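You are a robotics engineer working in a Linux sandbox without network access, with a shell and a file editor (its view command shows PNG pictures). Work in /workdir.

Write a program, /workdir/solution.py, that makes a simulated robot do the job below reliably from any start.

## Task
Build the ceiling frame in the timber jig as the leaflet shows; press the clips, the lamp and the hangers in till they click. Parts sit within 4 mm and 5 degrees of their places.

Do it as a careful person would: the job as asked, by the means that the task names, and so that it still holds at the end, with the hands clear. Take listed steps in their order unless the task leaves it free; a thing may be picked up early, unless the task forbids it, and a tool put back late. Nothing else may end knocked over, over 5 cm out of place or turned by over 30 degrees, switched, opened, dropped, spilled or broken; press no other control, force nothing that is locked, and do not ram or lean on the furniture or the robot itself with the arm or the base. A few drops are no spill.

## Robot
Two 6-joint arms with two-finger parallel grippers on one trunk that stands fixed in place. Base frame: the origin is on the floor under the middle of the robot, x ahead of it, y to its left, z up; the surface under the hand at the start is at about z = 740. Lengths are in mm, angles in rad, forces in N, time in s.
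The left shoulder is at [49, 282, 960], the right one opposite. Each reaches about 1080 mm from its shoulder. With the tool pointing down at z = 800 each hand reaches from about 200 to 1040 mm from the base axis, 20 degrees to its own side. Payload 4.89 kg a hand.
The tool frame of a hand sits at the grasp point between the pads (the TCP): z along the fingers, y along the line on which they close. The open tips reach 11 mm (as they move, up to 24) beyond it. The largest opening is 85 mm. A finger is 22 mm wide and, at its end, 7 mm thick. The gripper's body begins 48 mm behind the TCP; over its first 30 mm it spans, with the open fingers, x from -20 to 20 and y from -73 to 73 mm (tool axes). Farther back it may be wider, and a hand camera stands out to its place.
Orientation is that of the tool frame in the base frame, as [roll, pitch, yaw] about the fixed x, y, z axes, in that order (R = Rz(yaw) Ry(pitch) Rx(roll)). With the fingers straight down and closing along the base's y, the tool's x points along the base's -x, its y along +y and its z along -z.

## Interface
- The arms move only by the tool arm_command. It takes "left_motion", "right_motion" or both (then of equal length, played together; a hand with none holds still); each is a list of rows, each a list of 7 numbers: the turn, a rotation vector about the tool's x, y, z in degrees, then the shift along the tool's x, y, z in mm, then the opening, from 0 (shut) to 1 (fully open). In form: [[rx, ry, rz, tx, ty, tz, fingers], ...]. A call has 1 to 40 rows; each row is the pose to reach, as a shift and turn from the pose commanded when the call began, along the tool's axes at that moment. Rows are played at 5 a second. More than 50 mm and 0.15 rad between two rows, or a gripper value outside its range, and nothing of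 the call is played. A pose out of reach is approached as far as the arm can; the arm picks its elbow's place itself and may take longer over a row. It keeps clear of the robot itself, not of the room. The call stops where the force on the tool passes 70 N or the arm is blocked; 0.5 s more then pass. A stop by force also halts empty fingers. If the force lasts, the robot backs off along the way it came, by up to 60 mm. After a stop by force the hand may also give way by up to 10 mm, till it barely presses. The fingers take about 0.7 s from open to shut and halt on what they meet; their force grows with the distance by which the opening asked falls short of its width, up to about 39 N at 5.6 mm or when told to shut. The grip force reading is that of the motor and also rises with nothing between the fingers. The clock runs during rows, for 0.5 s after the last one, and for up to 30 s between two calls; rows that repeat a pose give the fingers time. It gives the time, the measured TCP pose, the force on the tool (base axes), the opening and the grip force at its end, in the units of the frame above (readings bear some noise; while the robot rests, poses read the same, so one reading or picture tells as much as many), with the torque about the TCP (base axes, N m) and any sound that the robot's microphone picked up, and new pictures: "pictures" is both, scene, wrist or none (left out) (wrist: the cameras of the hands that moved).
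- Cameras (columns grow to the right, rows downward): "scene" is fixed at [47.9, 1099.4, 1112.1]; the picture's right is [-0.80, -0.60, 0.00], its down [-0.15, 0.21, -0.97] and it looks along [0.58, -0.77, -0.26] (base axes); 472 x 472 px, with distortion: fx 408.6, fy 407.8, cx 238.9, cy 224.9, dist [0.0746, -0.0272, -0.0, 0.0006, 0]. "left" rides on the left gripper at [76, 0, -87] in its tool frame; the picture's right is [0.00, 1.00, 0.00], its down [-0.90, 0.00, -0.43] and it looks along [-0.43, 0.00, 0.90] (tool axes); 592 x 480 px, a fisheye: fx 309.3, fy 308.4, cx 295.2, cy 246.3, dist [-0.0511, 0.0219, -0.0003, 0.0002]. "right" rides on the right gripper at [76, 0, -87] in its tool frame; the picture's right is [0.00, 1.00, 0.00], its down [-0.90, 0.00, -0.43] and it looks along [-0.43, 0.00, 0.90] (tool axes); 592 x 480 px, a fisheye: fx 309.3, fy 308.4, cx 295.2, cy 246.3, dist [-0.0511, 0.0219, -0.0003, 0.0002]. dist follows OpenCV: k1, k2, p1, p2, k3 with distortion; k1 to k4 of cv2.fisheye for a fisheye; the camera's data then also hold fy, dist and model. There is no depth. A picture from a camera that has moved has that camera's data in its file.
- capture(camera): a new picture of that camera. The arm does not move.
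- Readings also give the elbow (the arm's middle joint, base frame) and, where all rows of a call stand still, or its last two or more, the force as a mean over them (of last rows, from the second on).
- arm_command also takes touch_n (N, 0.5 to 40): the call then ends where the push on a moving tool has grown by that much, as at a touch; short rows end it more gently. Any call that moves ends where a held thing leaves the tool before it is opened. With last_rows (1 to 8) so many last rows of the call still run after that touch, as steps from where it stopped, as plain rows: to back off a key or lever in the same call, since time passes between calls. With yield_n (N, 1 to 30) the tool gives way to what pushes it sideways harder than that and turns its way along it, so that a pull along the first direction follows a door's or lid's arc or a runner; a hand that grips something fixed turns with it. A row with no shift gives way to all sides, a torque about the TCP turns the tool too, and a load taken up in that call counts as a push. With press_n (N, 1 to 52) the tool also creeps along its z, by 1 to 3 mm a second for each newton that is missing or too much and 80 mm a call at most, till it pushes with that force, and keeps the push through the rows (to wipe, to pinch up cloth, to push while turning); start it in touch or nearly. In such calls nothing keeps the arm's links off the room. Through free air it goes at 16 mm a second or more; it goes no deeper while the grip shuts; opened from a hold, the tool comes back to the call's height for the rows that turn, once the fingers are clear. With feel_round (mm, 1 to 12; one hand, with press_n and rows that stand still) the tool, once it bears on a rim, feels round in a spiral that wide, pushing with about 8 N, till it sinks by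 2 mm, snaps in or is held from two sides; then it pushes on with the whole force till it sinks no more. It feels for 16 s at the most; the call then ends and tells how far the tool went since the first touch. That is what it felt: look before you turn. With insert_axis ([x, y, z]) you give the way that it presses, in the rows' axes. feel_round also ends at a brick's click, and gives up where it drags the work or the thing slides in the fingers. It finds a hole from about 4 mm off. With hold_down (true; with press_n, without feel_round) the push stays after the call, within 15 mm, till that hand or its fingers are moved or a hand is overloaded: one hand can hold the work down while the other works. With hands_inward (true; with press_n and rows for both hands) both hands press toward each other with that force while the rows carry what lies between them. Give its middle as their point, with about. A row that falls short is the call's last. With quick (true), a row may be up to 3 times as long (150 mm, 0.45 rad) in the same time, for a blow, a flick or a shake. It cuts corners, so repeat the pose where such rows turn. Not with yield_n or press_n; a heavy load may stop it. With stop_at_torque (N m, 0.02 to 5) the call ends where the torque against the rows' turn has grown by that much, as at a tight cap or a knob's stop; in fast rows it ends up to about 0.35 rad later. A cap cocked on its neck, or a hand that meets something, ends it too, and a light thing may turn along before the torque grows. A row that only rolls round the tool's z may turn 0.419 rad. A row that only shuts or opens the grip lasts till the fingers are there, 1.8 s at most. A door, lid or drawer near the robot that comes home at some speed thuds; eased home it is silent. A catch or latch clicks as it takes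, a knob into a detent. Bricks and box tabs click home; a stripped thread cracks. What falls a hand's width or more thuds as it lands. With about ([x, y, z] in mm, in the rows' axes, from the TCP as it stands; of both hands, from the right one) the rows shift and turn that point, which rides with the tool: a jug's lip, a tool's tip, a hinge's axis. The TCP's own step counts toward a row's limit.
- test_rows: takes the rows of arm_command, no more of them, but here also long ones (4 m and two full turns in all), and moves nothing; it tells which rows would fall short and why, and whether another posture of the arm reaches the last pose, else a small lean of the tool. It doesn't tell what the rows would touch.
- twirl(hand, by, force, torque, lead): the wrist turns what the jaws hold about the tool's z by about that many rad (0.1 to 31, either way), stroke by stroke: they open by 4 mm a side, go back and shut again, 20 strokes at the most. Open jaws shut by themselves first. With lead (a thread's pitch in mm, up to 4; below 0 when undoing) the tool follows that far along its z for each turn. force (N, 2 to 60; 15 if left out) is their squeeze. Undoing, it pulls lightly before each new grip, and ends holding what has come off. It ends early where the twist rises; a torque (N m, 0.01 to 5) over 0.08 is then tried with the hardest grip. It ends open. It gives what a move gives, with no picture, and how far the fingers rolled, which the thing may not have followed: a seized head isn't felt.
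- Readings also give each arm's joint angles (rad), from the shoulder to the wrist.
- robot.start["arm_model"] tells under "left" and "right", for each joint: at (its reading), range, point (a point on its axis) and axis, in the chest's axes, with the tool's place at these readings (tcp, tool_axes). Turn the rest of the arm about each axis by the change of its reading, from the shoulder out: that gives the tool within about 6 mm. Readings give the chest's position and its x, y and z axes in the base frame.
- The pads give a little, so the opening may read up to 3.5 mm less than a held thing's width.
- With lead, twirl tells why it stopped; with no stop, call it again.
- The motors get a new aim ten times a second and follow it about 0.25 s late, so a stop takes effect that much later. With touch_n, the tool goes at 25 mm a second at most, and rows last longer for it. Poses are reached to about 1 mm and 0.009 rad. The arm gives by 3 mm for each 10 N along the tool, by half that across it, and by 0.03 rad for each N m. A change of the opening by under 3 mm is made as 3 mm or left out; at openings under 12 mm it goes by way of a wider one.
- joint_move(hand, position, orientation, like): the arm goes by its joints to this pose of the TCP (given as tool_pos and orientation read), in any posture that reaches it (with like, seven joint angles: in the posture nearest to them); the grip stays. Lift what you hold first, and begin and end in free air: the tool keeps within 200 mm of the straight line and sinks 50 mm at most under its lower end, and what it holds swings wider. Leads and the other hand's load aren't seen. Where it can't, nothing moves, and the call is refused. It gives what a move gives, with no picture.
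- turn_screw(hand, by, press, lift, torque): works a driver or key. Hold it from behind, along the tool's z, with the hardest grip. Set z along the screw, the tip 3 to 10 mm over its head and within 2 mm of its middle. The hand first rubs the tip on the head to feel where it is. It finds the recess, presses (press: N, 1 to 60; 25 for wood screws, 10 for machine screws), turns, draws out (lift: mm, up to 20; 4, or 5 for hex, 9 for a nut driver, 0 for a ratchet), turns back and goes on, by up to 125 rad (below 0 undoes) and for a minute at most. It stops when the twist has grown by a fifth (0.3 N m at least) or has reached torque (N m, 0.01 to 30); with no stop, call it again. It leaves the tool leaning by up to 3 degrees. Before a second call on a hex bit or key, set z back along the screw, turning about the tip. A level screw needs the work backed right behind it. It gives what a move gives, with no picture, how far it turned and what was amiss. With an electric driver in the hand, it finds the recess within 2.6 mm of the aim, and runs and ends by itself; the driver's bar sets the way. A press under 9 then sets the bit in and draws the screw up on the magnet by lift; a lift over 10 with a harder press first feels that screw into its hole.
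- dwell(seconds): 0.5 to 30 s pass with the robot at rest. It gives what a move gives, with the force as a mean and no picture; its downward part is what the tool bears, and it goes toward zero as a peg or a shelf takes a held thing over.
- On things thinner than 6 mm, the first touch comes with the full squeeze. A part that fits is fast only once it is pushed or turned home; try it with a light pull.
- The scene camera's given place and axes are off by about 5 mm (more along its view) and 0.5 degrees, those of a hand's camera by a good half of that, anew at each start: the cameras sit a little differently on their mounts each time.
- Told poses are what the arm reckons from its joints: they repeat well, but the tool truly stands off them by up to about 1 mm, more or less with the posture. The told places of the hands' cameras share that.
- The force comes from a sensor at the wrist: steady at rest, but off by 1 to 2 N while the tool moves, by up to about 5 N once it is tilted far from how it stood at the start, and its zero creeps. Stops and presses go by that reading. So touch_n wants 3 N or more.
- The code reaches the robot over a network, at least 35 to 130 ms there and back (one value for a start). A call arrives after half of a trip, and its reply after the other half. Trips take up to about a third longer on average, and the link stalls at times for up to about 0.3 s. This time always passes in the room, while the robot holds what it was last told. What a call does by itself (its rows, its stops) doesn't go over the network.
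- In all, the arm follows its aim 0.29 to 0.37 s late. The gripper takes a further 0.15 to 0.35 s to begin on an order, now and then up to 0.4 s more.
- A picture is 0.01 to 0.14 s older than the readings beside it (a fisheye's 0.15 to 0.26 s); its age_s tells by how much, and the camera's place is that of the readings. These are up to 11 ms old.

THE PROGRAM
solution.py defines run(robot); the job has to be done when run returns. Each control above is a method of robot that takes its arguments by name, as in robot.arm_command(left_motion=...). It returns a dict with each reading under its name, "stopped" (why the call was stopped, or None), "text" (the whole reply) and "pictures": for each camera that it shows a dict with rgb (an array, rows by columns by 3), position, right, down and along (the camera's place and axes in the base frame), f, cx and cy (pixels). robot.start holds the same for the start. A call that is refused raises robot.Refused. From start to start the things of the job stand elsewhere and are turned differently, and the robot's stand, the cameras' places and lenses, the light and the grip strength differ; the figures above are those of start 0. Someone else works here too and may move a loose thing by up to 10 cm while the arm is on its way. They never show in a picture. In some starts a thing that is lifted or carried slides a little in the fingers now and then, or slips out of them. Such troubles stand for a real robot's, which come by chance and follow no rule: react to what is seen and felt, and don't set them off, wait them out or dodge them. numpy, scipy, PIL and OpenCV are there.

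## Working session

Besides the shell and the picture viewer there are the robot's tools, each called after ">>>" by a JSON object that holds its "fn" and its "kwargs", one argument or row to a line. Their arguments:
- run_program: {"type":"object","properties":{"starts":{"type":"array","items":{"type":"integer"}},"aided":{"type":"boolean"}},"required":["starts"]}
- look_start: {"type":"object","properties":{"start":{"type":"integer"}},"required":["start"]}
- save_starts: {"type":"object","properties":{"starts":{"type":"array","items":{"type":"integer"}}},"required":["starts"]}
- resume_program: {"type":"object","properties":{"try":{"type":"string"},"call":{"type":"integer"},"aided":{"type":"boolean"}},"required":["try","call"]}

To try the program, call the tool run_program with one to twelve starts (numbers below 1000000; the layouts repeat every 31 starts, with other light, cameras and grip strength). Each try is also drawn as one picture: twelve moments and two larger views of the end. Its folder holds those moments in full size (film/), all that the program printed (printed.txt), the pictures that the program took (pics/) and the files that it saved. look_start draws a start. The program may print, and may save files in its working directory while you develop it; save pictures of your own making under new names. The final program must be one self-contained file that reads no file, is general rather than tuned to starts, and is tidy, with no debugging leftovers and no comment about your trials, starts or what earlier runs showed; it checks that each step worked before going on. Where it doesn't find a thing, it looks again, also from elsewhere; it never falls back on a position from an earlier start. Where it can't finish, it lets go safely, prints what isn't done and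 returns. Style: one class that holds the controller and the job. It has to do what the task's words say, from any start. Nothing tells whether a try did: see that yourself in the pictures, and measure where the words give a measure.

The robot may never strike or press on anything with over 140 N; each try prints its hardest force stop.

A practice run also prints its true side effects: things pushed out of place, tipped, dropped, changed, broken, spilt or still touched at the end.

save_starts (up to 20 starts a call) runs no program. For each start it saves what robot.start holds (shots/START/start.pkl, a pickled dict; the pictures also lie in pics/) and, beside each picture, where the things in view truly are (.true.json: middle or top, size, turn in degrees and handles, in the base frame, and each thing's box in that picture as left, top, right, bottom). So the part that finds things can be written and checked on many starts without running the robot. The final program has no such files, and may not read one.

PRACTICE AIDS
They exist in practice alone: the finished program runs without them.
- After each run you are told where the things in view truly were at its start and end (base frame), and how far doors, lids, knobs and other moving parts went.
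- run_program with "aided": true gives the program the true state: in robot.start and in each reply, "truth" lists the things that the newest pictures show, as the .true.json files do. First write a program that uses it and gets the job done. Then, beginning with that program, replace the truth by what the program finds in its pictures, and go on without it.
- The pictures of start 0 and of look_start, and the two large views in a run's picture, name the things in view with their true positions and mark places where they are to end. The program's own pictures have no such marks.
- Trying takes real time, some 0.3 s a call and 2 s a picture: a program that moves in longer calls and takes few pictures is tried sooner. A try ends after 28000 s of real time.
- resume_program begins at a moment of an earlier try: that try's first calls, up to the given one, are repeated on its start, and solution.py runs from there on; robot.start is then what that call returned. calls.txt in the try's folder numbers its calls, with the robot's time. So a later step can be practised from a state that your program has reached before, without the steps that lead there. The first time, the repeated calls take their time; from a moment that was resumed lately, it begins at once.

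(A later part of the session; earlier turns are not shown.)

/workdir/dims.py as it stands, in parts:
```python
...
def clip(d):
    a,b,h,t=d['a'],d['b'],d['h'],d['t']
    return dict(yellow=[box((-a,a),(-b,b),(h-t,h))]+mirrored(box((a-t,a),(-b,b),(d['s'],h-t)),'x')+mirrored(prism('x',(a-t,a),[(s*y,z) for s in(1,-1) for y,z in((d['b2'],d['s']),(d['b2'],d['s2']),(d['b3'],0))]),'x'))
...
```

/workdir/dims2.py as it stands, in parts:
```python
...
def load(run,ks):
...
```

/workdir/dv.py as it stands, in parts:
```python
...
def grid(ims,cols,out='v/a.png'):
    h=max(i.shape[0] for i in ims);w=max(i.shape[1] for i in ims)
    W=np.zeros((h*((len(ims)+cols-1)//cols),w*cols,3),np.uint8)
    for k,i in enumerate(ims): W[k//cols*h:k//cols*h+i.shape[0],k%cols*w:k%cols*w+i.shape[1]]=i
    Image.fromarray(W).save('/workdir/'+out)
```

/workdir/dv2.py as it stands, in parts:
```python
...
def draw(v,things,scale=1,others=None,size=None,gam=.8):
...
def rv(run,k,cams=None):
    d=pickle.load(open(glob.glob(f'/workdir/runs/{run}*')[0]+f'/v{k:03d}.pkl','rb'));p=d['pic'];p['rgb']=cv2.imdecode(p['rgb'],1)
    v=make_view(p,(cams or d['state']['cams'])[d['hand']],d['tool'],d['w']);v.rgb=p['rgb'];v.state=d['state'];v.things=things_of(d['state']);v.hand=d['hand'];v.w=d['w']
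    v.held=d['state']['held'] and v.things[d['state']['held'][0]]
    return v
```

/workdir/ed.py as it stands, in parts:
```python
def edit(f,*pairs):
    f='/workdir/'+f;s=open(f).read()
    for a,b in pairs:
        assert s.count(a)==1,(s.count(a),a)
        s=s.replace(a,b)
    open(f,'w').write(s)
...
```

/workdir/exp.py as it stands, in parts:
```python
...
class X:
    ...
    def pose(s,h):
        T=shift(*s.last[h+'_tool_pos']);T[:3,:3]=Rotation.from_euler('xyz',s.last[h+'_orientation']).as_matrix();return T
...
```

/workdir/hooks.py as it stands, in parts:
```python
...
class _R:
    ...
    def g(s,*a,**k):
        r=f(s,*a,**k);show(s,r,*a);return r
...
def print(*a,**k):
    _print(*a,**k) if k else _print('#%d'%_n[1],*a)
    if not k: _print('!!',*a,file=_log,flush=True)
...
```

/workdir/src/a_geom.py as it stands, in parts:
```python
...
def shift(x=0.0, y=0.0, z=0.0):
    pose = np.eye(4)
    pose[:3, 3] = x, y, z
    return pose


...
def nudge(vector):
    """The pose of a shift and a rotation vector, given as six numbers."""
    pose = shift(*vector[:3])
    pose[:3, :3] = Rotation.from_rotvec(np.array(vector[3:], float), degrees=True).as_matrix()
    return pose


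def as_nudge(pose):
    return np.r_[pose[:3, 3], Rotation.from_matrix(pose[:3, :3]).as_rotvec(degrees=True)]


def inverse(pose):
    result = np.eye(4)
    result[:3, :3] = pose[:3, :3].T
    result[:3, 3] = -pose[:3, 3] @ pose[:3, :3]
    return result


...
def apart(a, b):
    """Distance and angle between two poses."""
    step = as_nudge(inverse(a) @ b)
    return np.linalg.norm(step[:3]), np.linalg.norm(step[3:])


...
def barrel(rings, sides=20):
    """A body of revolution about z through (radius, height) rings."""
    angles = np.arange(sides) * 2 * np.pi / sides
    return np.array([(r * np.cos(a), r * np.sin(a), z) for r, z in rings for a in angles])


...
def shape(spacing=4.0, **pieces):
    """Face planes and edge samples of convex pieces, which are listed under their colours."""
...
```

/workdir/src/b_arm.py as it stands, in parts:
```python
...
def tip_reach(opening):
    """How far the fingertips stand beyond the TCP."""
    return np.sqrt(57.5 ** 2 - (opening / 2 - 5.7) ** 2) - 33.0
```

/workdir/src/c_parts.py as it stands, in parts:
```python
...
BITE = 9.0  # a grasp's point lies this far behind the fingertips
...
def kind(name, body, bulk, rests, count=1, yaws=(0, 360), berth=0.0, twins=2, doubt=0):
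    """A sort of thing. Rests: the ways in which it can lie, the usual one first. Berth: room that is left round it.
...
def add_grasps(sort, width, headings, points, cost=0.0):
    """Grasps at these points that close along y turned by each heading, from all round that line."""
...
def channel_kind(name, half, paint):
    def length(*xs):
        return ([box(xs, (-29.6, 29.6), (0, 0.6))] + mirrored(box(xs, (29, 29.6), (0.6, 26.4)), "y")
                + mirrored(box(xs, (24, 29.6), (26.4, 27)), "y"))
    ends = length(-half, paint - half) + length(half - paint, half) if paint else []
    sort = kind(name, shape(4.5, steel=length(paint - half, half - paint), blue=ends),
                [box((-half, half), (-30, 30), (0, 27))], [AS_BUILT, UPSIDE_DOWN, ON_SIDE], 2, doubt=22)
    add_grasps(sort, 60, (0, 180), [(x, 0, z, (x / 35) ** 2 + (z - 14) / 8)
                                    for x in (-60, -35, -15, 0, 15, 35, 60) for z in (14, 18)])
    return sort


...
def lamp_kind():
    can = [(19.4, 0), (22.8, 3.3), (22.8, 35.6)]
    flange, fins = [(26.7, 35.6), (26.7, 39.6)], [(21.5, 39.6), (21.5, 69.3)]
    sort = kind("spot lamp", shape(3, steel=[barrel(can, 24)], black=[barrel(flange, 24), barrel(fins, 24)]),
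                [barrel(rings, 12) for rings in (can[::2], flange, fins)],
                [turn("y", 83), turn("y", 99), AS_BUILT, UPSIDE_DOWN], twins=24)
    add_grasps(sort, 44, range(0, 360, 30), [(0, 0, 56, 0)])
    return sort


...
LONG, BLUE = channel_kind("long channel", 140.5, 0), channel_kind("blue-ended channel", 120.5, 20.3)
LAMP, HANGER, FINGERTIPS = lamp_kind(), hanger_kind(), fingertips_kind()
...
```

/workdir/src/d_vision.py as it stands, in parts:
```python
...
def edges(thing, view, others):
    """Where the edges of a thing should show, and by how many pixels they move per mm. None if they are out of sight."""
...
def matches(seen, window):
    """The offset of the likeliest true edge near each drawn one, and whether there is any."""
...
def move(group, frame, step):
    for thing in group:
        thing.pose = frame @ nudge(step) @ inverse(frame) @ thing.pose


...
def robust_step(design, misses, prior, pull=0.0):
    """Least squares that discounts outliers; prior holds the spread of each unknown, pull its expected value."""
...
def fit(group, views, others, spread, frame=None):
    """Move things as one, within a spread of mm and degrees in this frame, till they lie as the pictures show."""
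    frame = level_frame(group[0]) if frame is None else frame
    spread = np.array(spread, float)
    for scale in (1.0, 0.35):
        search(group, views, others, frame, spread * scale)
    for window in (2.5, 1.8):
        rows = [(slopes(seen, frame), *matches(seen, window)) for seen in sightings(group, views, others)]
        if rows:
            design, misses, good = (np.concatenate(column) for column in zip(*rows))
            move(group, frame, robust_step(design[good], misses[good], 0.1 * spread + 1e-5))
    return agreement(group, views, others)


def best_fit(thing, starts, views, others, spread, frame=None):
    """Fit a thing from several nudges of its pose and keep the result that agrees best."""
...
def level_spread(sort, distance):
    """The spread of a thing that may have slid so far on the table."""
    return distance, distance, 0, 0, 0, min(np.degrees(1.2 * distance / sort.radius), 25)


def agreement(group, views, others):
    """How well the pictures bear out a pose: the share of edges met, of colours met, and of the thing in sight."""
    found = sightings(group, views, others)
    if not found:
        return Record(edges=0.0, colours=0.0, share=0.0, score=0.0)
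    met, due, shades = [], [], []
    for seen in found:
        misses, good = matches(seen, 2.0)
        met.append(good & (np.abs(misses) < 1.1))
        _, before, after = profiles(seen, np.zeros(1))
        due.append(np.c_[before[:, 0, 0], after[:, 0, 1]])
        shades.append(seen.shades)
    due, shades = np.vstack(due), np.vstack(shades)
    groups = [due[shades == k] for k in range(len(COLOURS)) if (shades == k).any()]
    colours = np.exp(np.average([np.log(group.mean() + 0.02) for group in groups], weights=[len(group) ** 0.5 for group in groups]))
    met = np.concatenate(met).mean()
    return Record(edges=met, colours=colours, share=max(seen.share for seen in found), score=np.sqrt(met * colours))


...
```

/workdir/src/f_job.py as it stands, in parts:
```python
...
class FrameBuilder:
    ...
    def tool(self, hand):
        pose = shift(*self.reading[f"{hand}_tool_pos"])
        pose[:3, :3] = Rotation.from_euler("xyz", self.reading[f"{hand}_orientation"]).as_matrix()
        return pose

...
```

View /workdir/v/a.png

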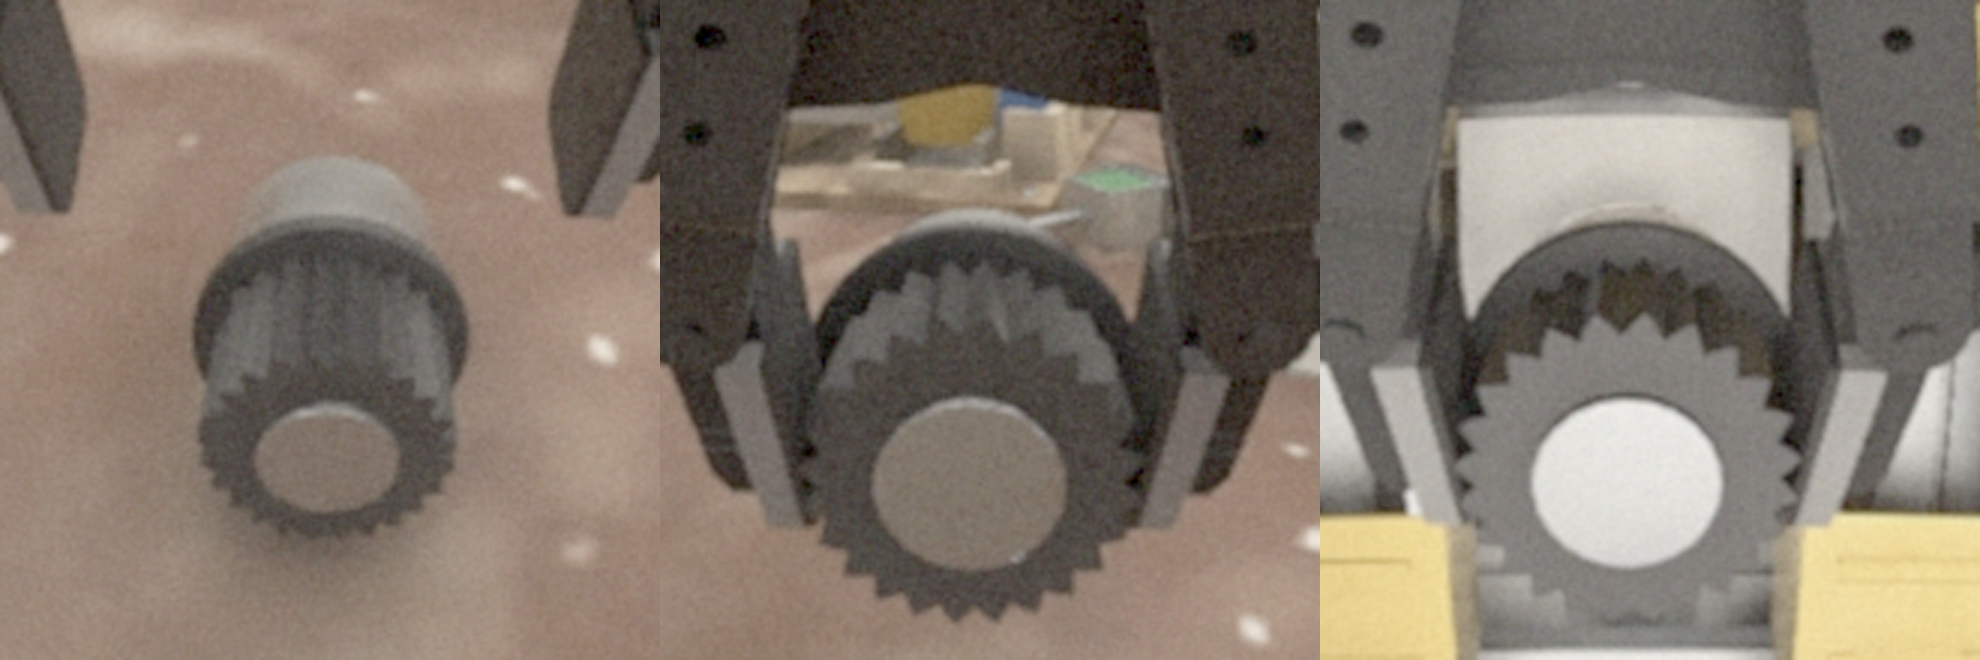

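```bash
cd /workdir; f=$(ls shots/0/pics/*left*.true.json | head -1); python -c "
import json;d=json.load(open('$f'))
for t in (d if isinstance(d,list) else d['things'])[:20]: print(t)" | cut -c1-330; sed -n 1,40p t7.py | cut -c1-220; cat ed.py
```

```text
{'name': 'long channel', 'centre': [884.0, 568.0, 753.0], 'size': [280.0, 60.0, 27.0], 'yaw': 109.0, 'tilt': 0, 'foot_top_z': [740.0, 767.0], 'box': [429, 261, 557, 342]}
{'name': 'blue-ended channel', 'centre': [616.0, 589.0, 753.0], 'size': [240.0, 60.0, 27.0], 'yaw': 136.0, 'tilt': 0, 'foot_top_z': [740.0, 767.0], 'box': [452, 39, 606, 223]}
{'name': 'long channel', 'centre': [570.0, 414.0, 753.0], 'size': [280.0, 60.0, 27.0], 'yaw': 1.0, 'tilt': 0, 'foot_top_z': [740.0, 767.0], 'box': [377, -35, 522, 208]}
{'name': 'blue-ended channel', 'centre': [583.0, -120.0, 753.0], 'size': [240.0, 60.0, 27.0], 'yaw': 177.0, 'tilt': 0, 'foot_top_z': [740.0, 767.0], 'box': [-13, 9, 114, 212]}
{'name': 'lamp bracket', 'centre': [652.0, -261.0, 753.0], 'size': [80.0, 100.0, 26.0], 'yaw': 99.0, 'tilt': 0, 'foot_top_z': [740.0, 766.0], 'box': [-22, 134, 32, 212]}
{'name': 'cross clip', 'centre': [430.0, -210.0, 760.0], 'size': [67.0, 54.0, 41.0], 'yaw': -1.0, 'tilt': 0, 'foot_top_z': [740.0, 781.0], 'box': [-17, -6, 47, 78]}
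{'name': 'cross clip', 'centre': [447.0, -391.0, 760.0], 'size': [67.0, 54.0, 41.0], 'yaw': 167.0, 'tilt': 0, 'foot_top_z': [740.0, 781.0]}
{'name': 'ceiling hanger', 'centre': [605.0, 326.0, 756.0], 'size': [32.0, 56.0, 120.0], 'yaw': -15.0, 'tilt': 90, 'foot_top_z': [740.0, 772.0], 'box': [341, 47, 432, 156]}
{'name': 'cross clip', 'centre': [519.0, -254.0, 760.0], 'size': [67.0, 54.0, 41.0], 'yaw': -70.0, 'tilt': 0, 'foot_top_z': [740.0, 781.0], 'box': [-33, 57, 24, 136]}
{'name': 'cross clip', 'centre': [625.0, -390.0, 760.0], 'size': [67.0, 54.0, 41.0], 'yaw': 84.0, 'tilt': 0, 'foot_top_z': [740.0, 781.0], 'box': [-42, 152, -15, 192]}
{'name': 'ceiling hanger', 'centre': [812.0, -113.0, 756.0], 'size': [32.0, 56.0, 120.0], 'yaw': -12.0, 'tilt': 90, 'foot_top_z': [740.0, 772.0], 'box': [56, 223, 95, 296]}
{'name': 'spot lamp', 'centre': [795.0, -327.0, 767.0], 'size': [54.0, 54.0, 70.0], 'yaw': 83.0, 'tilt': 83, 'foot_top_z': [736.0, 798.0], 'box': [-19, 241, 16, 271]}
{'name': 'leaflet', 'centre': [873.0, 173.0, 873.0], 'size': [420.0, 193.0, 265.0], 'yaw': -89.0, 'tilt': 0, 'foot_top_z': [740.0, 1005.0], 'box': [38, 241, 438, 490]}
from dv import *
import re,ast
def truths():
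    out={}
    for l in open('/workdir/summ.txt'):
        if l.startswith('=='): s=int(l.split()[1]);out[s]=[]
        else:
            m=re.match(r'\s+(.*?) (\[.*?\]) (\[.*?\]) (\S+) (\S+)',l);out[s].append((m[1],np.array(ast.literal_eval(m[2])),float(m[4]),float(m[5])))
    return out
TR=truths()
SV=[0,2,5,8,12,16,17,19,23,24,26,27]
def survey(s):
    V=[]
    for d in pickle.load(open(f'/workdir/runs/007_start{s}/survey.pkl','rb')):
        v=mkview(d['pic']);v.hand=d['hand'];v.tool=d['tool'];V.append(v)
    return V
if __name__=='__main__':
  for s in SV[:6]:
    print('==',s)
    for v in survey(s)[2:8]:
        def col(P):
            c=apply(inverse(v.pose),P);uv=project(v,c);ok=(uv[:,1]<280)&(uv[:,1]>5)&(np.abs(uv[:,0]-296)<230)
            return np.median(sample(v.rgb,uv[ok][None])[0],axis=0) if ok.sum()>3 else np.full(3,np.nan)
        g=np.array([(x,y,740) for x in range(520,1000,10) for y in range(-450,650,10)])
        o={}
        for n,c,yaw,t in TR[s]:
            T=shift(c[0],c[1],740)@turn('z',yaw)
            for k,P in {'cross clip':[('Y',box((-20,0,20),(-20,0,20),(40,)))],'lamp bracket':[('W',box((-35,35),(-40,0,40),(11,)))],'blue-ended channel':[('B',box((-110,110),(-10,0,10),(1,))),('S',box((-50,0,50),(-5,0,5)
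        print(v.hand[0],'T',col(g),*[f'{k} {col(np.vstack(P))}' for k,P in sorted(o.items()) if not np.isnan(col(np.vstack(P))[0])])
LEAF={0:(873,173,-89),2:(1107,102,-93),5:(964,208,-88),12:(1076,33,-94),16:(1068,147,-86),17:(969,175,-97),23:(1098,82,-81),24:(1101,172,-78),26:(1053,221,-88),27:(1081,134,-101)}
def edit(f,*pairs):
    f='/workdir/'+f;s=open(f).read()
    for a,b in pairs:
        assert s.count(a)==1,(s.count(a),a)
        s=s.replace(a,b)
    open(f,'w').write(s)
def between(f,a,b,new):
    f='/workdir/'+f;s=open(f).read();i=s.index(a);j=s.index(b,i+1) if b else len(s)
    open(f,'w').write(s[:i]+new+s[j:])
```

```bash
cd /workdir; export OMP_NUM_THREADS=1 OPENBLAS_NUM_THREADS=1; cat > e1.py <<'E'
from ed import *
edit('src/d_vision.py',
('''    spread = np.array(spread, float)
    for scale in (1.0, 0.35):''','''    spread, start = np.array(spread, float), group[0].pose
    for scale in (1.0, 0.35):'''),
('''            move(group, frame, robust_step(design[good], misses[good], 0.1 * spread + 1e-5))''',
'''            back = as_nudge(inverse(frame) @ start @ inverse(group[0].pose) @ frame)
            move(group, frame, robust_step(design[good], misses[good], 0.1 * spread + 1e-5, back))'''))
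edit('src/c_parts.py',
('''    add_grasps(sort, 60, (0, 180), [(x, 0, z, (x / 35) ** 2 + (z - 14) / 8)
                                    for x in (-60, -35, -15, 0, 15, 35, 60) for z in (14, 18)])
''','''    best = half - paint - 100  # held here, an end or the paint's edge shows in the hand's camera
    for side, heading in ((-1, 0), (1, 180)):
        add_grasps(sort, 60, [heading], [(side * (best + x), 0, z, cost + (z - 14) / 8) for z in (14, 18)
                                         for x, cost in ((0, 0), (15, 0.6), (30, 2), (-20, 5), (-45, 6))])
'''),
('''    sort = kind("spot lamp", shape(3, steel=[barrel(can, 24)], black=[barrel(flange, 24), barrel(fins, 24)]),
                [barrel(rings, 12) for rings in (can[::2], flange, fins)],
''','''    body = shape(3, steel=[barrel(can, 24)], black=[barrel(flange, 24), barrel(fins, 24)],
                 unseen=[barrel([(12, 69.3), (12, 70.3)], 24)])
    sort = kind("spot lamp", body, [barrel(rings, 12) for rings in (can[::2], flange, fins)],
'''))
E
python e1.py; cat > t27.py <<'E'
from dv2 import *
ims=[]
for run,k in [('012_start3',61),('012_start3',62),('012_start3',63)]:
    v=rv(run,k);t=[t for t in v.things if t.kind is LAMP][0]
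    if k==61: fit([t],[v],[],level_spread(LAMP,10));P=t.pose
    if k==62: off=inverse(v.tool)@t.pose
    if k>=62:
        t.pose=v.tool@off;pads=v.tool@shift(z=tip_reach(v.w)-BITE);P=t.pose;s=fit([t],[v],[],(5,1.5,5,1,5,1.5),pads);print(as_nudge(inverse(pads)@t.pose@inverse(P)@pads),s)
    ims.append(draw(v,[t],3,size=660,gam=.55))
grid(ims,3)
E
python t27.py
```

```text
[-0.65  0.3  -0.35 -0.   -0.59 -0.02] namespace(edges=np.float64(0.3313953488372093), colours=np.float64(0.7004545186934553), share=np.float64(0.7257383966244726), score=np.float64(0.4817959833446281))
[-1.36  0.22 -1.08 -0.01 -0.04 -0.04] namespace(edges=np.float64(0.30538922155688625), colours=np.float64(0.5288305579713275), share=np.float64(0.7076271186440678), score=np.float64(0.40186957142132257))
```

View /workdir/v/a.png

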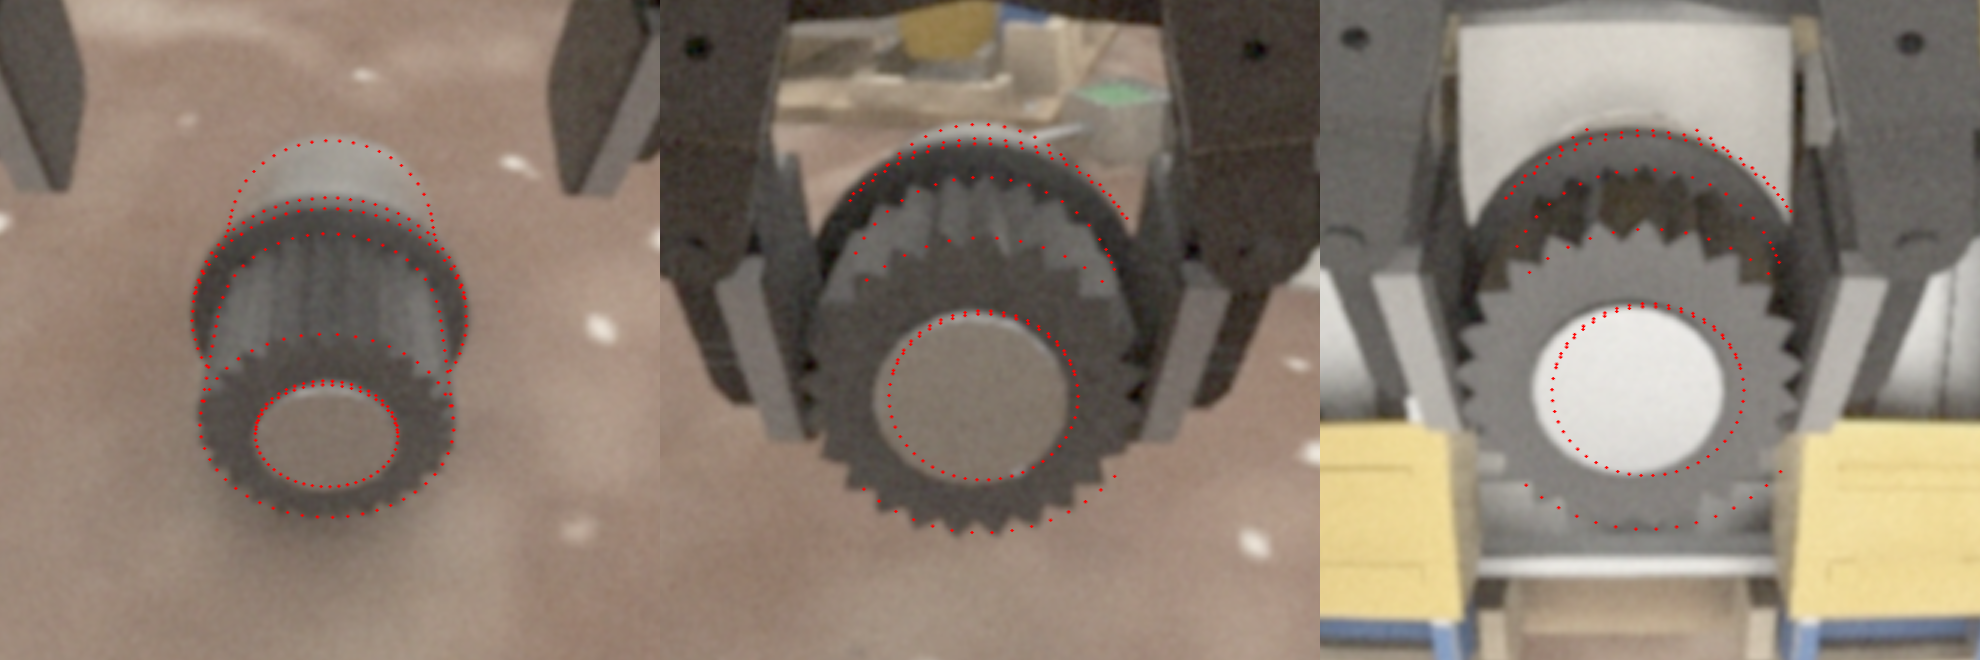

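```bash
cd /workdir; export OMP_NUM_THREADS=1 OPENBLAS_NUM_THREADS=1; sed -i 's/barrel(\[(12, 69.3), (12, 70.3)\], 24)/barrel([(12, 69.2), (12, 69.7)], 24)/' src/c_parts.py; cat > t28.py <<'E'
from dv2 import *
def settle(off,kind,w):
    G=[g for g in kind.grasps if abs(g.width-w)<4];d=[(sum(apart(inverse(off),T@g.pose)),T@g.pose) for g in G for T in kind.twins[:2]];g=min(d,key=lambda x:x[0])[1]
    return nudge(as_nudge(off@g)*(1,0,1,0,1,0))@inverse(g),as_nudge(off@g)
for run in sys.argv[1:]:
  last=None
  for k in range(8,80):
    try: v=rv(run,k)
    except Exception: break
    if not v.held: last=None;continue
    t=v.held
    if last is None: off,d=settle(v.state['held'][1],t.kind,v.w);last=1;print('  grasp dev',d)
    pads=v.tool@shift(z=tip_reach(v.w)-BITE);t.pose=P=v.tool@off
    s=best_fit(t,[(0,y,0,0,0,0) for y in (-1.5,0,1.5)],[v],[],(4,1.5,4,1,4,1.5),pads)
    print(run[-6:],k,v.hand[0],t.kind.name[:6],as_nudge(inverse(pads)@t.pose@inverse(P)@pads).round(1),'e%.2f'%s.edges)
E
python t28.py 012_start3 012_start4 | grep -v "start3 1[1-4]\|start3 2[0-5]"
```

```text
  grasp dev [-4.2   0.31 -0.1  -0.09  0.17  0.43]
start3 9 l long c [-0.   0.4 -0.5  0.1 -0.   0.4] e0.76
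start3 10 l long c [ 0.  -2.  -0.2 -0.  -0.1  0.3] e0.64
  grasp dev [-4.39  0.04  0.38  0.09 -0.11  0.3 ]
start3 17 l long c [-0.   0.3 -0.5  0.1  0.   0.2] e0.70
start3 18 l long c [ 0.  -2.  -0.3 -0.   0.1  0.2] e0.62
start3 19 l long c [ 0.  -1.8 -0.4  0.  -0.3  0.2] e0.65
  grasp dev [-4.76 -0.36 -0.19 -0.03  0.23 -0.01]
start3 29 l long c [-0.   0.2 -0.2  0.1 -0.1 -0. ] e0.71
start3 30 l long c [-0.  -2.  -0.1 -0.  -0.2 -0.1] e0.65
start3 31 l long c [-0.  -1.9  0.1 -0.  -0.2 -0.1] e0.65
  grasp dev [-0.13  0.25 -0.21 -0.09  0.06 -0.03]
start3 34 l blue-e [-0.1 -0.2 -0.6  0.   0.  -0.1] e0.73
start3 35 l blue-e [-0.1  0.  -0.7  0.   0.1 -0. ] e0.74
  grasp dev [ 0.68 -0.24 -0.41  0.32  0.   -0.07]
start3 38 r blue-e [-0.1 -0.2 -0.7 -0.   0.2 -0.1] e0.80
start3 39 r blue-e [-0.2  0.1 -0.4  0.   0.2 -0.1] e0.78
  grasp dev [-0.07 -0.32  0.45  0.26 -0.17  0.13]
start3 42 l cross  [-0.1  1.7 -0.3 -0.   0.1  0.1] e0.71
start3 43 l cross  [-0.7 -0.  -0.5  0.  -0.3 -0. ] e0.76
  grasp dev [ 0.63  0.22  0.05 -0.09 -0.   -0.2 ]
start3 46 r cross  [-0.4  0.1 -0.6 -0.  -0.2  0. ] e0.80
start3 47 r cross  [ 0.2  0.1 -0.3 -0.   0.   0. ] e0.76
  grasp dev [-0.12 -0.33  0.15 -0.21  0.23 -0.16]
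start3 50 r cross  [-0.6  0.1 -0.5 -0.  -0.1  0. ] e0.78
start3 51 r cross  [-0.2  0.1 -0.4 -0.  -0.1  0. ] e0.82
  grasp dev [-0.11 -0.25  0.05  0.03 -0.11 -0.2 ]
start3 54 r cross  [-0.2  0.  -0.2  0.  -0.3  0. ] e0.79
start3 55 r cross  [ 0.1 -0.1 -0.2  0.  -0.  -0. ] e0.83
  grasp dev [-1.   -0.41 -0.33  0.09 -0.29  0.19]
start3 58 r lamp b [-0.   0.4 -0.1 -0.1  0.1  0.1] e0.74
start3 59 r lamp b [-0.1  1.1  0.1  0.  -0.3  0. ] e0.75
  grasp dev [-0.24  0.19  0.05  0.24 -0.08  0.07]
start3 62 r spot l [-0.3  1.8 -0.7  0.  -0.6  0.1] e0.62
start3 63 r spot l [-1.1  1.9 -1.3  0.  -0.4  0. ] e0.42
start3 64 r spot l [-1.1  1.9 -1.1  0.  -0.3  0. ] e0.32
  grasp dev [-4.34 -0.49  0.1  -0.21  0.17  0.13]
start4 9 l long c [-0.  -0.  -1.1  0.   0.4  0.1] e0.71
start4 10 l long c [-0.  -0.3 -1.   0.   0.2 -0. ] e0.64
start4 11 l long c [-0.1 -0.4 -1.6 -0.   2.4 -0.1] e0.62
  grasp dev [-4.61 -0.75  0.6  -0.09  0.17 -0.01]
start4 18 l long c [-0.   0.1 -0.9  0.   0.4 -0.1] e0.70
start4 19 l long c [-0.1 -0.3  2.5  0.  -0.6 -0.3] e0.63
start4 20 l long c [ 0.  -0.1  1.1  0.   0.6 -0.5] e0.58
  grasp dev [-4.48  0.18  0.79  0.09 -0.    0.14]
start4 24 l long c [-0.   0.1 -0.9  0.   0.3  0.1] e0.75
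start4 25 l long c [-0.  -1.5 -0.9 -0.   0.3  0. ] e0.73
  grasp dev [10.33  0.24  0.54 -0.09  0.29  0.14]
start4 28 l long c [-0.  -0.1 -1.2  0.   0.5  0.1] e0.66
```

```bash
cd /workdir; export OMP_NUM_THREADS=1 OPENBLAS_NUM_THREADS=1; cat > e1.py <<'E'
from ed import *
edit('src/d_vision.py',
('''        misses, good = matches(seen, 2.0)
        met.append(good & (np.abs(misses) < 1.1))''','''        leeway = max(1.1, 0.45 * np.linalg.norm(seen.gain, axis=1).mean())
        misses, good = matches(seen, leeway + 0.9)
        met.append(good & (np.abs(misses) < leeway))'''))
E
python e1.py; cat > t29.py <<'E'
from dv2 import *
def settle(off,kind,w):
    G=[g for g in kind.grasps if abs(g.width-w)<4];d=[(sum(apart(inverse(off),T@g.pose)),T@g.pose) for g in G for T in kind.twins[:2]];g=min(d,key=lambda x:x[0])[1]
    return nudge(as_nudge(off@g)*(1,0,1,0,1,0))@inverse(g),as_nudge(off@g)
D=[]
for run in ['008_start12','009_start12','010_start12','012_start3','012_start4']:
  last=None
  for k in range(0,80):
    try: v=rv(run,k)
    except Exception as e: break
    if not v.held: last=None;continue
    t=v.held
    if last is None: off=settle(v.state['held'][1],t.kind,v.w)[0] if t.kind is not LONG else v.state['held'][1];last=0
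    last+=1
    if last>2: continue
    pads=v.tool@shift(z=tip_reach(v.w)-BITE);t.pose=P=v.tool@off;t0=time.time()
    s=fit([t],[v],[],(3,3,3,.5,3,1),pads)
    print(run,k,v.hand[0],t.kind.name[:6],as_nudge(inverse(pads)@t.pose@inverse(P)@pads).round(1),'e%.2f'%s.edges,'%.2fs'%(time.time()-t0))
    D.append((run,k,t.pose))
pickle.dump(D,open('v/inhand.pkl','wb'))
E
python t29.py | grep -v "long c"
```

```text
008_start12 15 l blue-e [-0.2  0.8 -0.9  0.   0.4  0.2] e0.80 0.07s
008_start12 18 r blue-e [-0.3 -1.1 -0.6  0.   0.3 -0.1] e0.81 0.06s
008_start12 21 l cross  [-0.3  0.6 -0.8 -0.  -0.2  0. ] e0.83 0.03s
008_start12 24 r cross  [ 0.2 -1.  -0.5  0.  -0.2 -0. ] e0.82 0.03s
008_start12 27 r cross  [ 0.2 -0.5  0.  -0.  -0.   0. ] e0.87 0.02s
008_start12 30 r cross  [-0.1 -0.7 -0.5  0.  -0.2  0. ] e0.79 0.03s
008_start12 33 r lamp b [-0.2 -0.5 -0.3  0.  -0.3 -0. ] e0.75 0.07s
008_start12 36 r spot l [-0.1 -0.6 -0.8  0.  -0.2 -0. ] e0.43 0.04s
008_start12 39 r ceilin [-1.2 -0.6 -0.9 -0.  -0.3 -0. ] e0.88 0.03s
008_start12 44 l ceilin [-0.6 -0.5 -0.7  0.  -0.3  0. ] e0.86 0.03s
008_start12 46 l ceilin [ 1.2  0.6  1.1 -0.  -0.4  0. ] e0.74 0.03s
012_start3 34 l blue-e [-0.1 -0.2 -0.5  0.   0.1 -0. ] e0.77 0.05s
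012_start3 35 l blue-e [-0.1  0.  -0.6  0.   0.1 -0. ] e0.76 0.06s
012_start3 38 r blue-e [-0.1 -0.2 -0.6 -0.   0.2 -0.1] e0.83 0.06s
012_start3 39 r blue-e [-0.1  0.  -0.3  0.   0.2 -0.1] e0.83 0.06s
012_start3 42 l cross  [-0.2  1.6 -0.2 -0.   0.1  0. ] e0.70 0.03s
012_start3 43 l cross  [-0.7 -0.  -0.5  0.  -0.2 -0. ] e0.79 0.03s
012_start3 46 r cross  [-0.4  0.1 -0.5 -0.  -0.2  0. ] e0.85 0.02s
012_start3 47 r cross  [ 0.2  0.1 -0.2 -0.  -0.   0. ] e0.80 0.02s
012_start3 50 r cross  [-0.5  0.  -0.5 -0.  -0.   0. ] e0.85 0.03s
012_start3 51 r cross  [-0.2  0.1 -0.4 -0.  -0.1  0. ] e0.81 0.03s
012_start3 54 r cross  [-0.1  0.1 -0.2  0.  -0.2 -0. ] e0.82 0.02s
012_start3 55 r cross  [ 0.1 -0.2 -0.2 -0.  -0.   0. ] e0.83 0.02s
012_start3 58 r lamp b [ 0.   0.6 -0.1 -0.   0.1  0. ] e0.78 0.06s
012_start3 59 r lamp b [-0.1  0.8  0.1 -0.  -0.2  0. ] e0.77 0.06s
012_start3 62 r spot l [-0.4  1.6 -0.5  0.  -0.4  0. ] e0.57 0.03s
012_start3 63 r spot l [-1.1  2.3 -1.1  0.  -0.2  0.1] e0.47 0.03s
```

```bash
cd /workdir; export OMP_NUM_THREADS=1 OPENBLAS_NUM_THREADS=1; cat >> dv2.py <<'E'
def drawm(v,t,scale=3,size=660,gam=.55,others=()):
    im=cv2.resize((255*np.clip((v.tone/255.)**2,0,1)**gam).astype(np.uint8),None,fx=scale,fy=scale,interpolation=cv2.INTER_CUBIC)
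    e=edges(t,v,others);c=np.array(im.shape[1::-1])//2
    if e:
        lw=max(1.1,.45*np.linalg.norm(e.gain,axis=1).mean());m,g=matches(e,lw+.9);uv=(e.pixels+.5)*scale-.5;c=((uv.min(0)+uv.max(0))/2).astype(int)
        for u,a,b in zip(uv,m,g): cv2.circle(im,tuple(np.round(u*16).astype(int).tolist()),24 if scale>1.5 else 12,(0,200,0) if b and abs(a)<lw else (255,0,0) if b else (0,0,255),-1,cv2.LINE_AA,4)
    c=c+size;im=np.pad(im,((size,size),(size,size),(0,0)));return np.rot90(im[c[1]-size//2:c[1]+size//2,c[0]-size//2:c[0]+size//2],2).copy()
E
cat > t27.py <<'E'
from dv2 import *
ims=[]
for run,k,P in pickle.load(open('v/inhand.pkl','rb')):
    v=rv(run,k)
    if v.held.kind is LAMP: v.held.pose=P;ims.append(drawm(v,v.held,size=560))
grid(ims,3)
E
python t27.py
```

```text
(no output)
```

View /workdir/v/a.png

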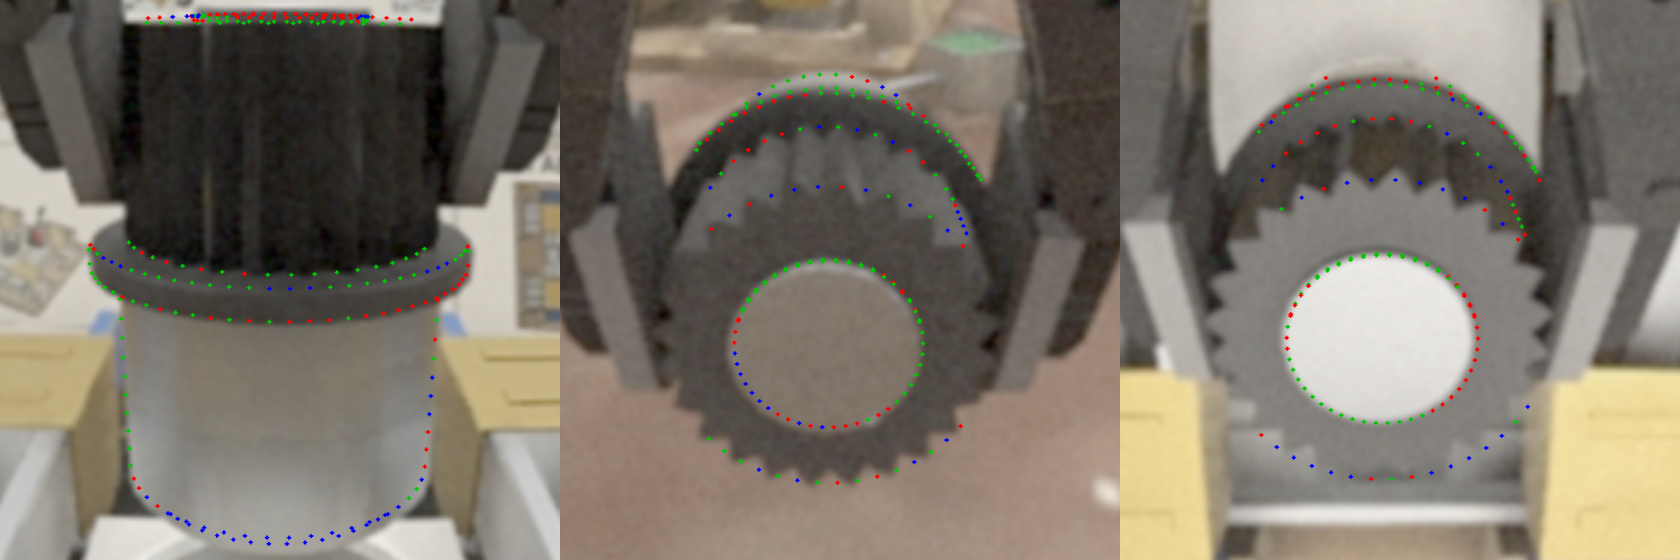

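```bash
cd /workdir; export OMP_NUM_THREADS=1 OPENBLAS_NUM_THREADS=1; cat > t30.py <<'E'
from dv2 import *
SL=[(x,0,z,0,s,0) for x,z,s in [(0,0,0),(10,0,0),(-10,0,0),(0,10,0),(0,-10,0),(0,0,14),(0,0,-14),(0,0,30),(0,0,-30)]]
def inhand(t,v,pads,m=.08):
    seen=fit([t],[v],[],(3,3,3,.5,3,1),pads)
    slid=Record(kind=t.kind,pose=t.pose)
    best_fit(slid,SL,[v],[],(7,2,7,.5,9,1),pads);s2=fit([slid],[v],[],(2,2,2,.5,2,1),pads)
    if s2.edges>seen.edges+m: t.pose=slid.pose;return s2.edges,1
    return seen.edges,0
rng=np.random.default_rng(1)
for run,k,P in pickle.load(open('v/inhand.pkl','rb')):
    v=rv(run,k);t=v.held
    if t.kind is LONG: continue
    pads=v.tool@shift(z=tip_reach(v.w)-BITE);out=[];t0=time.time()
    for i in range(7):
        d=rng.uniform(-1,1,6)*(12,2,12,0,15,0)*(i>0);t.pose=P;move([t],pads,d);e,w=inhand(t,v,pads)
        r=as_nudge(inverse(pads)@t.pose@inverse(P)@pads);err=np.linalg.norm(r[:3])+np.linalg.norm(r[3:])
        out.append(('%.2f'%e+'w'*w) if err<2.5 else 'X%.2f%s%s'%(e,'w'*w,r[[0,1,2,4]].round().astype(int).tolist()))
    print(run[4:],k,t.kind.name[:6],*out,'%.1fs'%((time.time()-t0)/7))
E
python t30.py
```

```text
start12 15 blue-e 0.79 0.80w 0.78w 0.78w 0.78w 0.77w 0.80w 0.7s
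start12 18 blue-e 0.82 0.81w 0.81w 0.82w 0.81w 0.80w 0.81w 0.6s
start12 21 cross  0.81 X0.69w[2, -1, -3, 2] X0.58w[-15, 1, -16, 10] X0.55w[-3, 1, 2, -2] X0.59w[1, -1, -15, 31] X0.58w[-2, -1, -12, 31] 0.77w 0.2s
start12 24 cross  0.85 0.82w X0.59w[-4, 0, -11, 31] 0.83w X0.50w[5, -1, -10, 16] X1.00w[-6, -1, -11, -32] 0.87w 0.2s
start12 27 cross  0.89 X0.54w[-14, 0, -12, 16] X0.56w[2, 0, -7, 15] X0.37w[0, 0, 7, 9] X0.59w[-21, 1, -15, 2] 0.82w 0.80w 0.2s
start12 30 cross  0.79 X0.71w[-13, -1, -1, -40] X0.54[-9, 0, -9, -6] X0.58w[-14, -1, -3, -6] 0.85w X0.94w[-5, -1, -14, -36] X0.82w[-12, -2, 0, -29] 0.2s
start12 33 lamp b 0.77 0.70w X0.66w[0, 0, -1, 2] 0.76w 0.75w X0.68w[0, 0, -1, 2] 0.63w 0.7s
start12 36 spot l X0.81w[2, 0, -4, 1] X0.79w[2, 0, -4, 0] X0.82w[0, 0, 1, 3] X0.65w[0, 0, 3, 5] X0.74w[2, -1, -4, 1] X0.53w[1, -1, -5, -7] X0.69w[2, 0, -3, 0] 0.4s
start12 39 ceilin 0.91 0.88w X0.74w[-1, 0, 3, 1] X0.79w[-1, 0, 3, 1] X0.85w[-1, 0, 2, 1] X0.87w[-1, 0, 2, 1] 0.90w 0.3s
start12 44 ceilin 0.87 0.84w 0.86w X0.60w[4, 1, -4, 1] X0.60w[-6, 0, 6, -3] 0.87w X0.59w[-10, 0, 10, -5] 0.3s
start12 46 ceilin 0.84 X0.48w[-6, 0, 6, -5] X0.61[0, 1, 4, 11] 0.86w X0.59[3, 0, -3, 11] X0.59w[0, 1, 2, 6] X0.63w[3, 1, -5, 3] 0.3s
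start3 34 blue-e 0.76 0.77w X0.77w[2, 3, 9, 0] 0.74w 0.78w 0.78w 0.77w 0.7s
start3 35 blue-e 0.76 0.79w 0.76w 0.77w 0.78w 0.75w 0.76w 0.7s
start3 38 blue-e 0.83 0.84w 0.85w 0.83 0.84w 0.85w 0.84w 0.6s
start3 39 blue-e 0.81 0.83w X0.70w[0, 0, -2, -1] 0.83w X0.70w[2, 3, 10, 0] X0.54w[3, 2, 5, -2] 0.82w 0.6s
start3 42 cross  0.72 X0.44w[-19, 0, -11, 10] 0.75w 0.70w X0.57w[0, 1, -5, 13] X0.43w[-11, 1, 6, 8] X0.50w[-14, -1, 3, -36] 0.2s
start3 43 cross  0.80 X0.51w[-1, 1, 5, 24] 0.73w X0.62w[-2, 0, 2, -1] X0.57[-1, 0, -4, 13] X0.58w[-1, 1, -4, 13] 0.74w 0.2s
start3 46 cross  X0.95w[-8, 0, -4, -27] 0.83w X0.84w[-12, -1, 3, -26] 0.88w 0.90w X0.62w[-14, 1, 3, 0] X0.69w[-4, 2, -21, 20] 0.3s
start3 47 cross  0.80 X0.76w[-4, 1, -22, 19] X0.48w[-21, 2, -7, 14] X0.68w[-14, -1, 5, -33] X0.54w[-19, -1, -10, 13] X0.77w[-8, 2, -6, -30] X0.51w[7, -2, 5, 18] 0.3s
start3 50 cross  0.83 0.84w 0.79w X0.78w[-17, 1, -2, -13] 0.79w X0.45w[-16, 0, 0, 32] X0.44w[2, 1, -8, 17] 0.3s
start3 51 cross  0.85 X0.78w[2, 1, -2, 1] X0.88w[-6, 1, -11, -33] X0.61[0, -1, -5, -6] X0.44[-2, 0, -4, 11] X0.82w[-5, 1, -10, -28] 0.87w 0.3s
start3 54 cross  0.82 X0.45w[-2, 2, 11, 7] X0.56[1, 1, -4, -3] X0.90w[-6, 1, -8, -27] X0.47w[-6, 0, 7, -7] X0.86w[-7, 1, -6, -28] X0.39[6, -2, -7, 4] 0.3s
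start3 55 cross  X0.91w[-8, 0, -4, -28] X0.67w[3, 1, -3, 3] 0.84w X0.70w[-5, 0, -22, 18] X0.74w[1, 0, -1, 1] X0.71w[-9, 1, -2, -26] 0.83w 0.3s
start3 58 lamp b 0.76 0.74w X0.70w[0, 0, -1, 3] 0.74w 0.73w 0.74w 0.74w 0.7s
start3 59 lamp b 0.76 X0.62w[-1, -1, 2, -1] 0.74w 0.74w 0.75w 0.76w X0.62w[-1, 0, 3, -2] 0.7s
start3 62 spot l 0.67 X0.72w[2, 0, -3, 1] X0.72w[2, 0, -3, 1] X0.56w[-1, 0, 2, -5] X0.72w[2, 0, -2, 0] X0.70w[3, 0, -3, 2] X0.56w[-1, 0, 2, -4] 0.3s
start3 63 spot l 0.70 X0.67w[-2, 1, 1, -3] 0.71w X0.55w[2, 1, -3, -1] 0.52w X0.69w[1, 1, -2, -2] X0.56w[-3, 0, 1, -5] 0.3s
```

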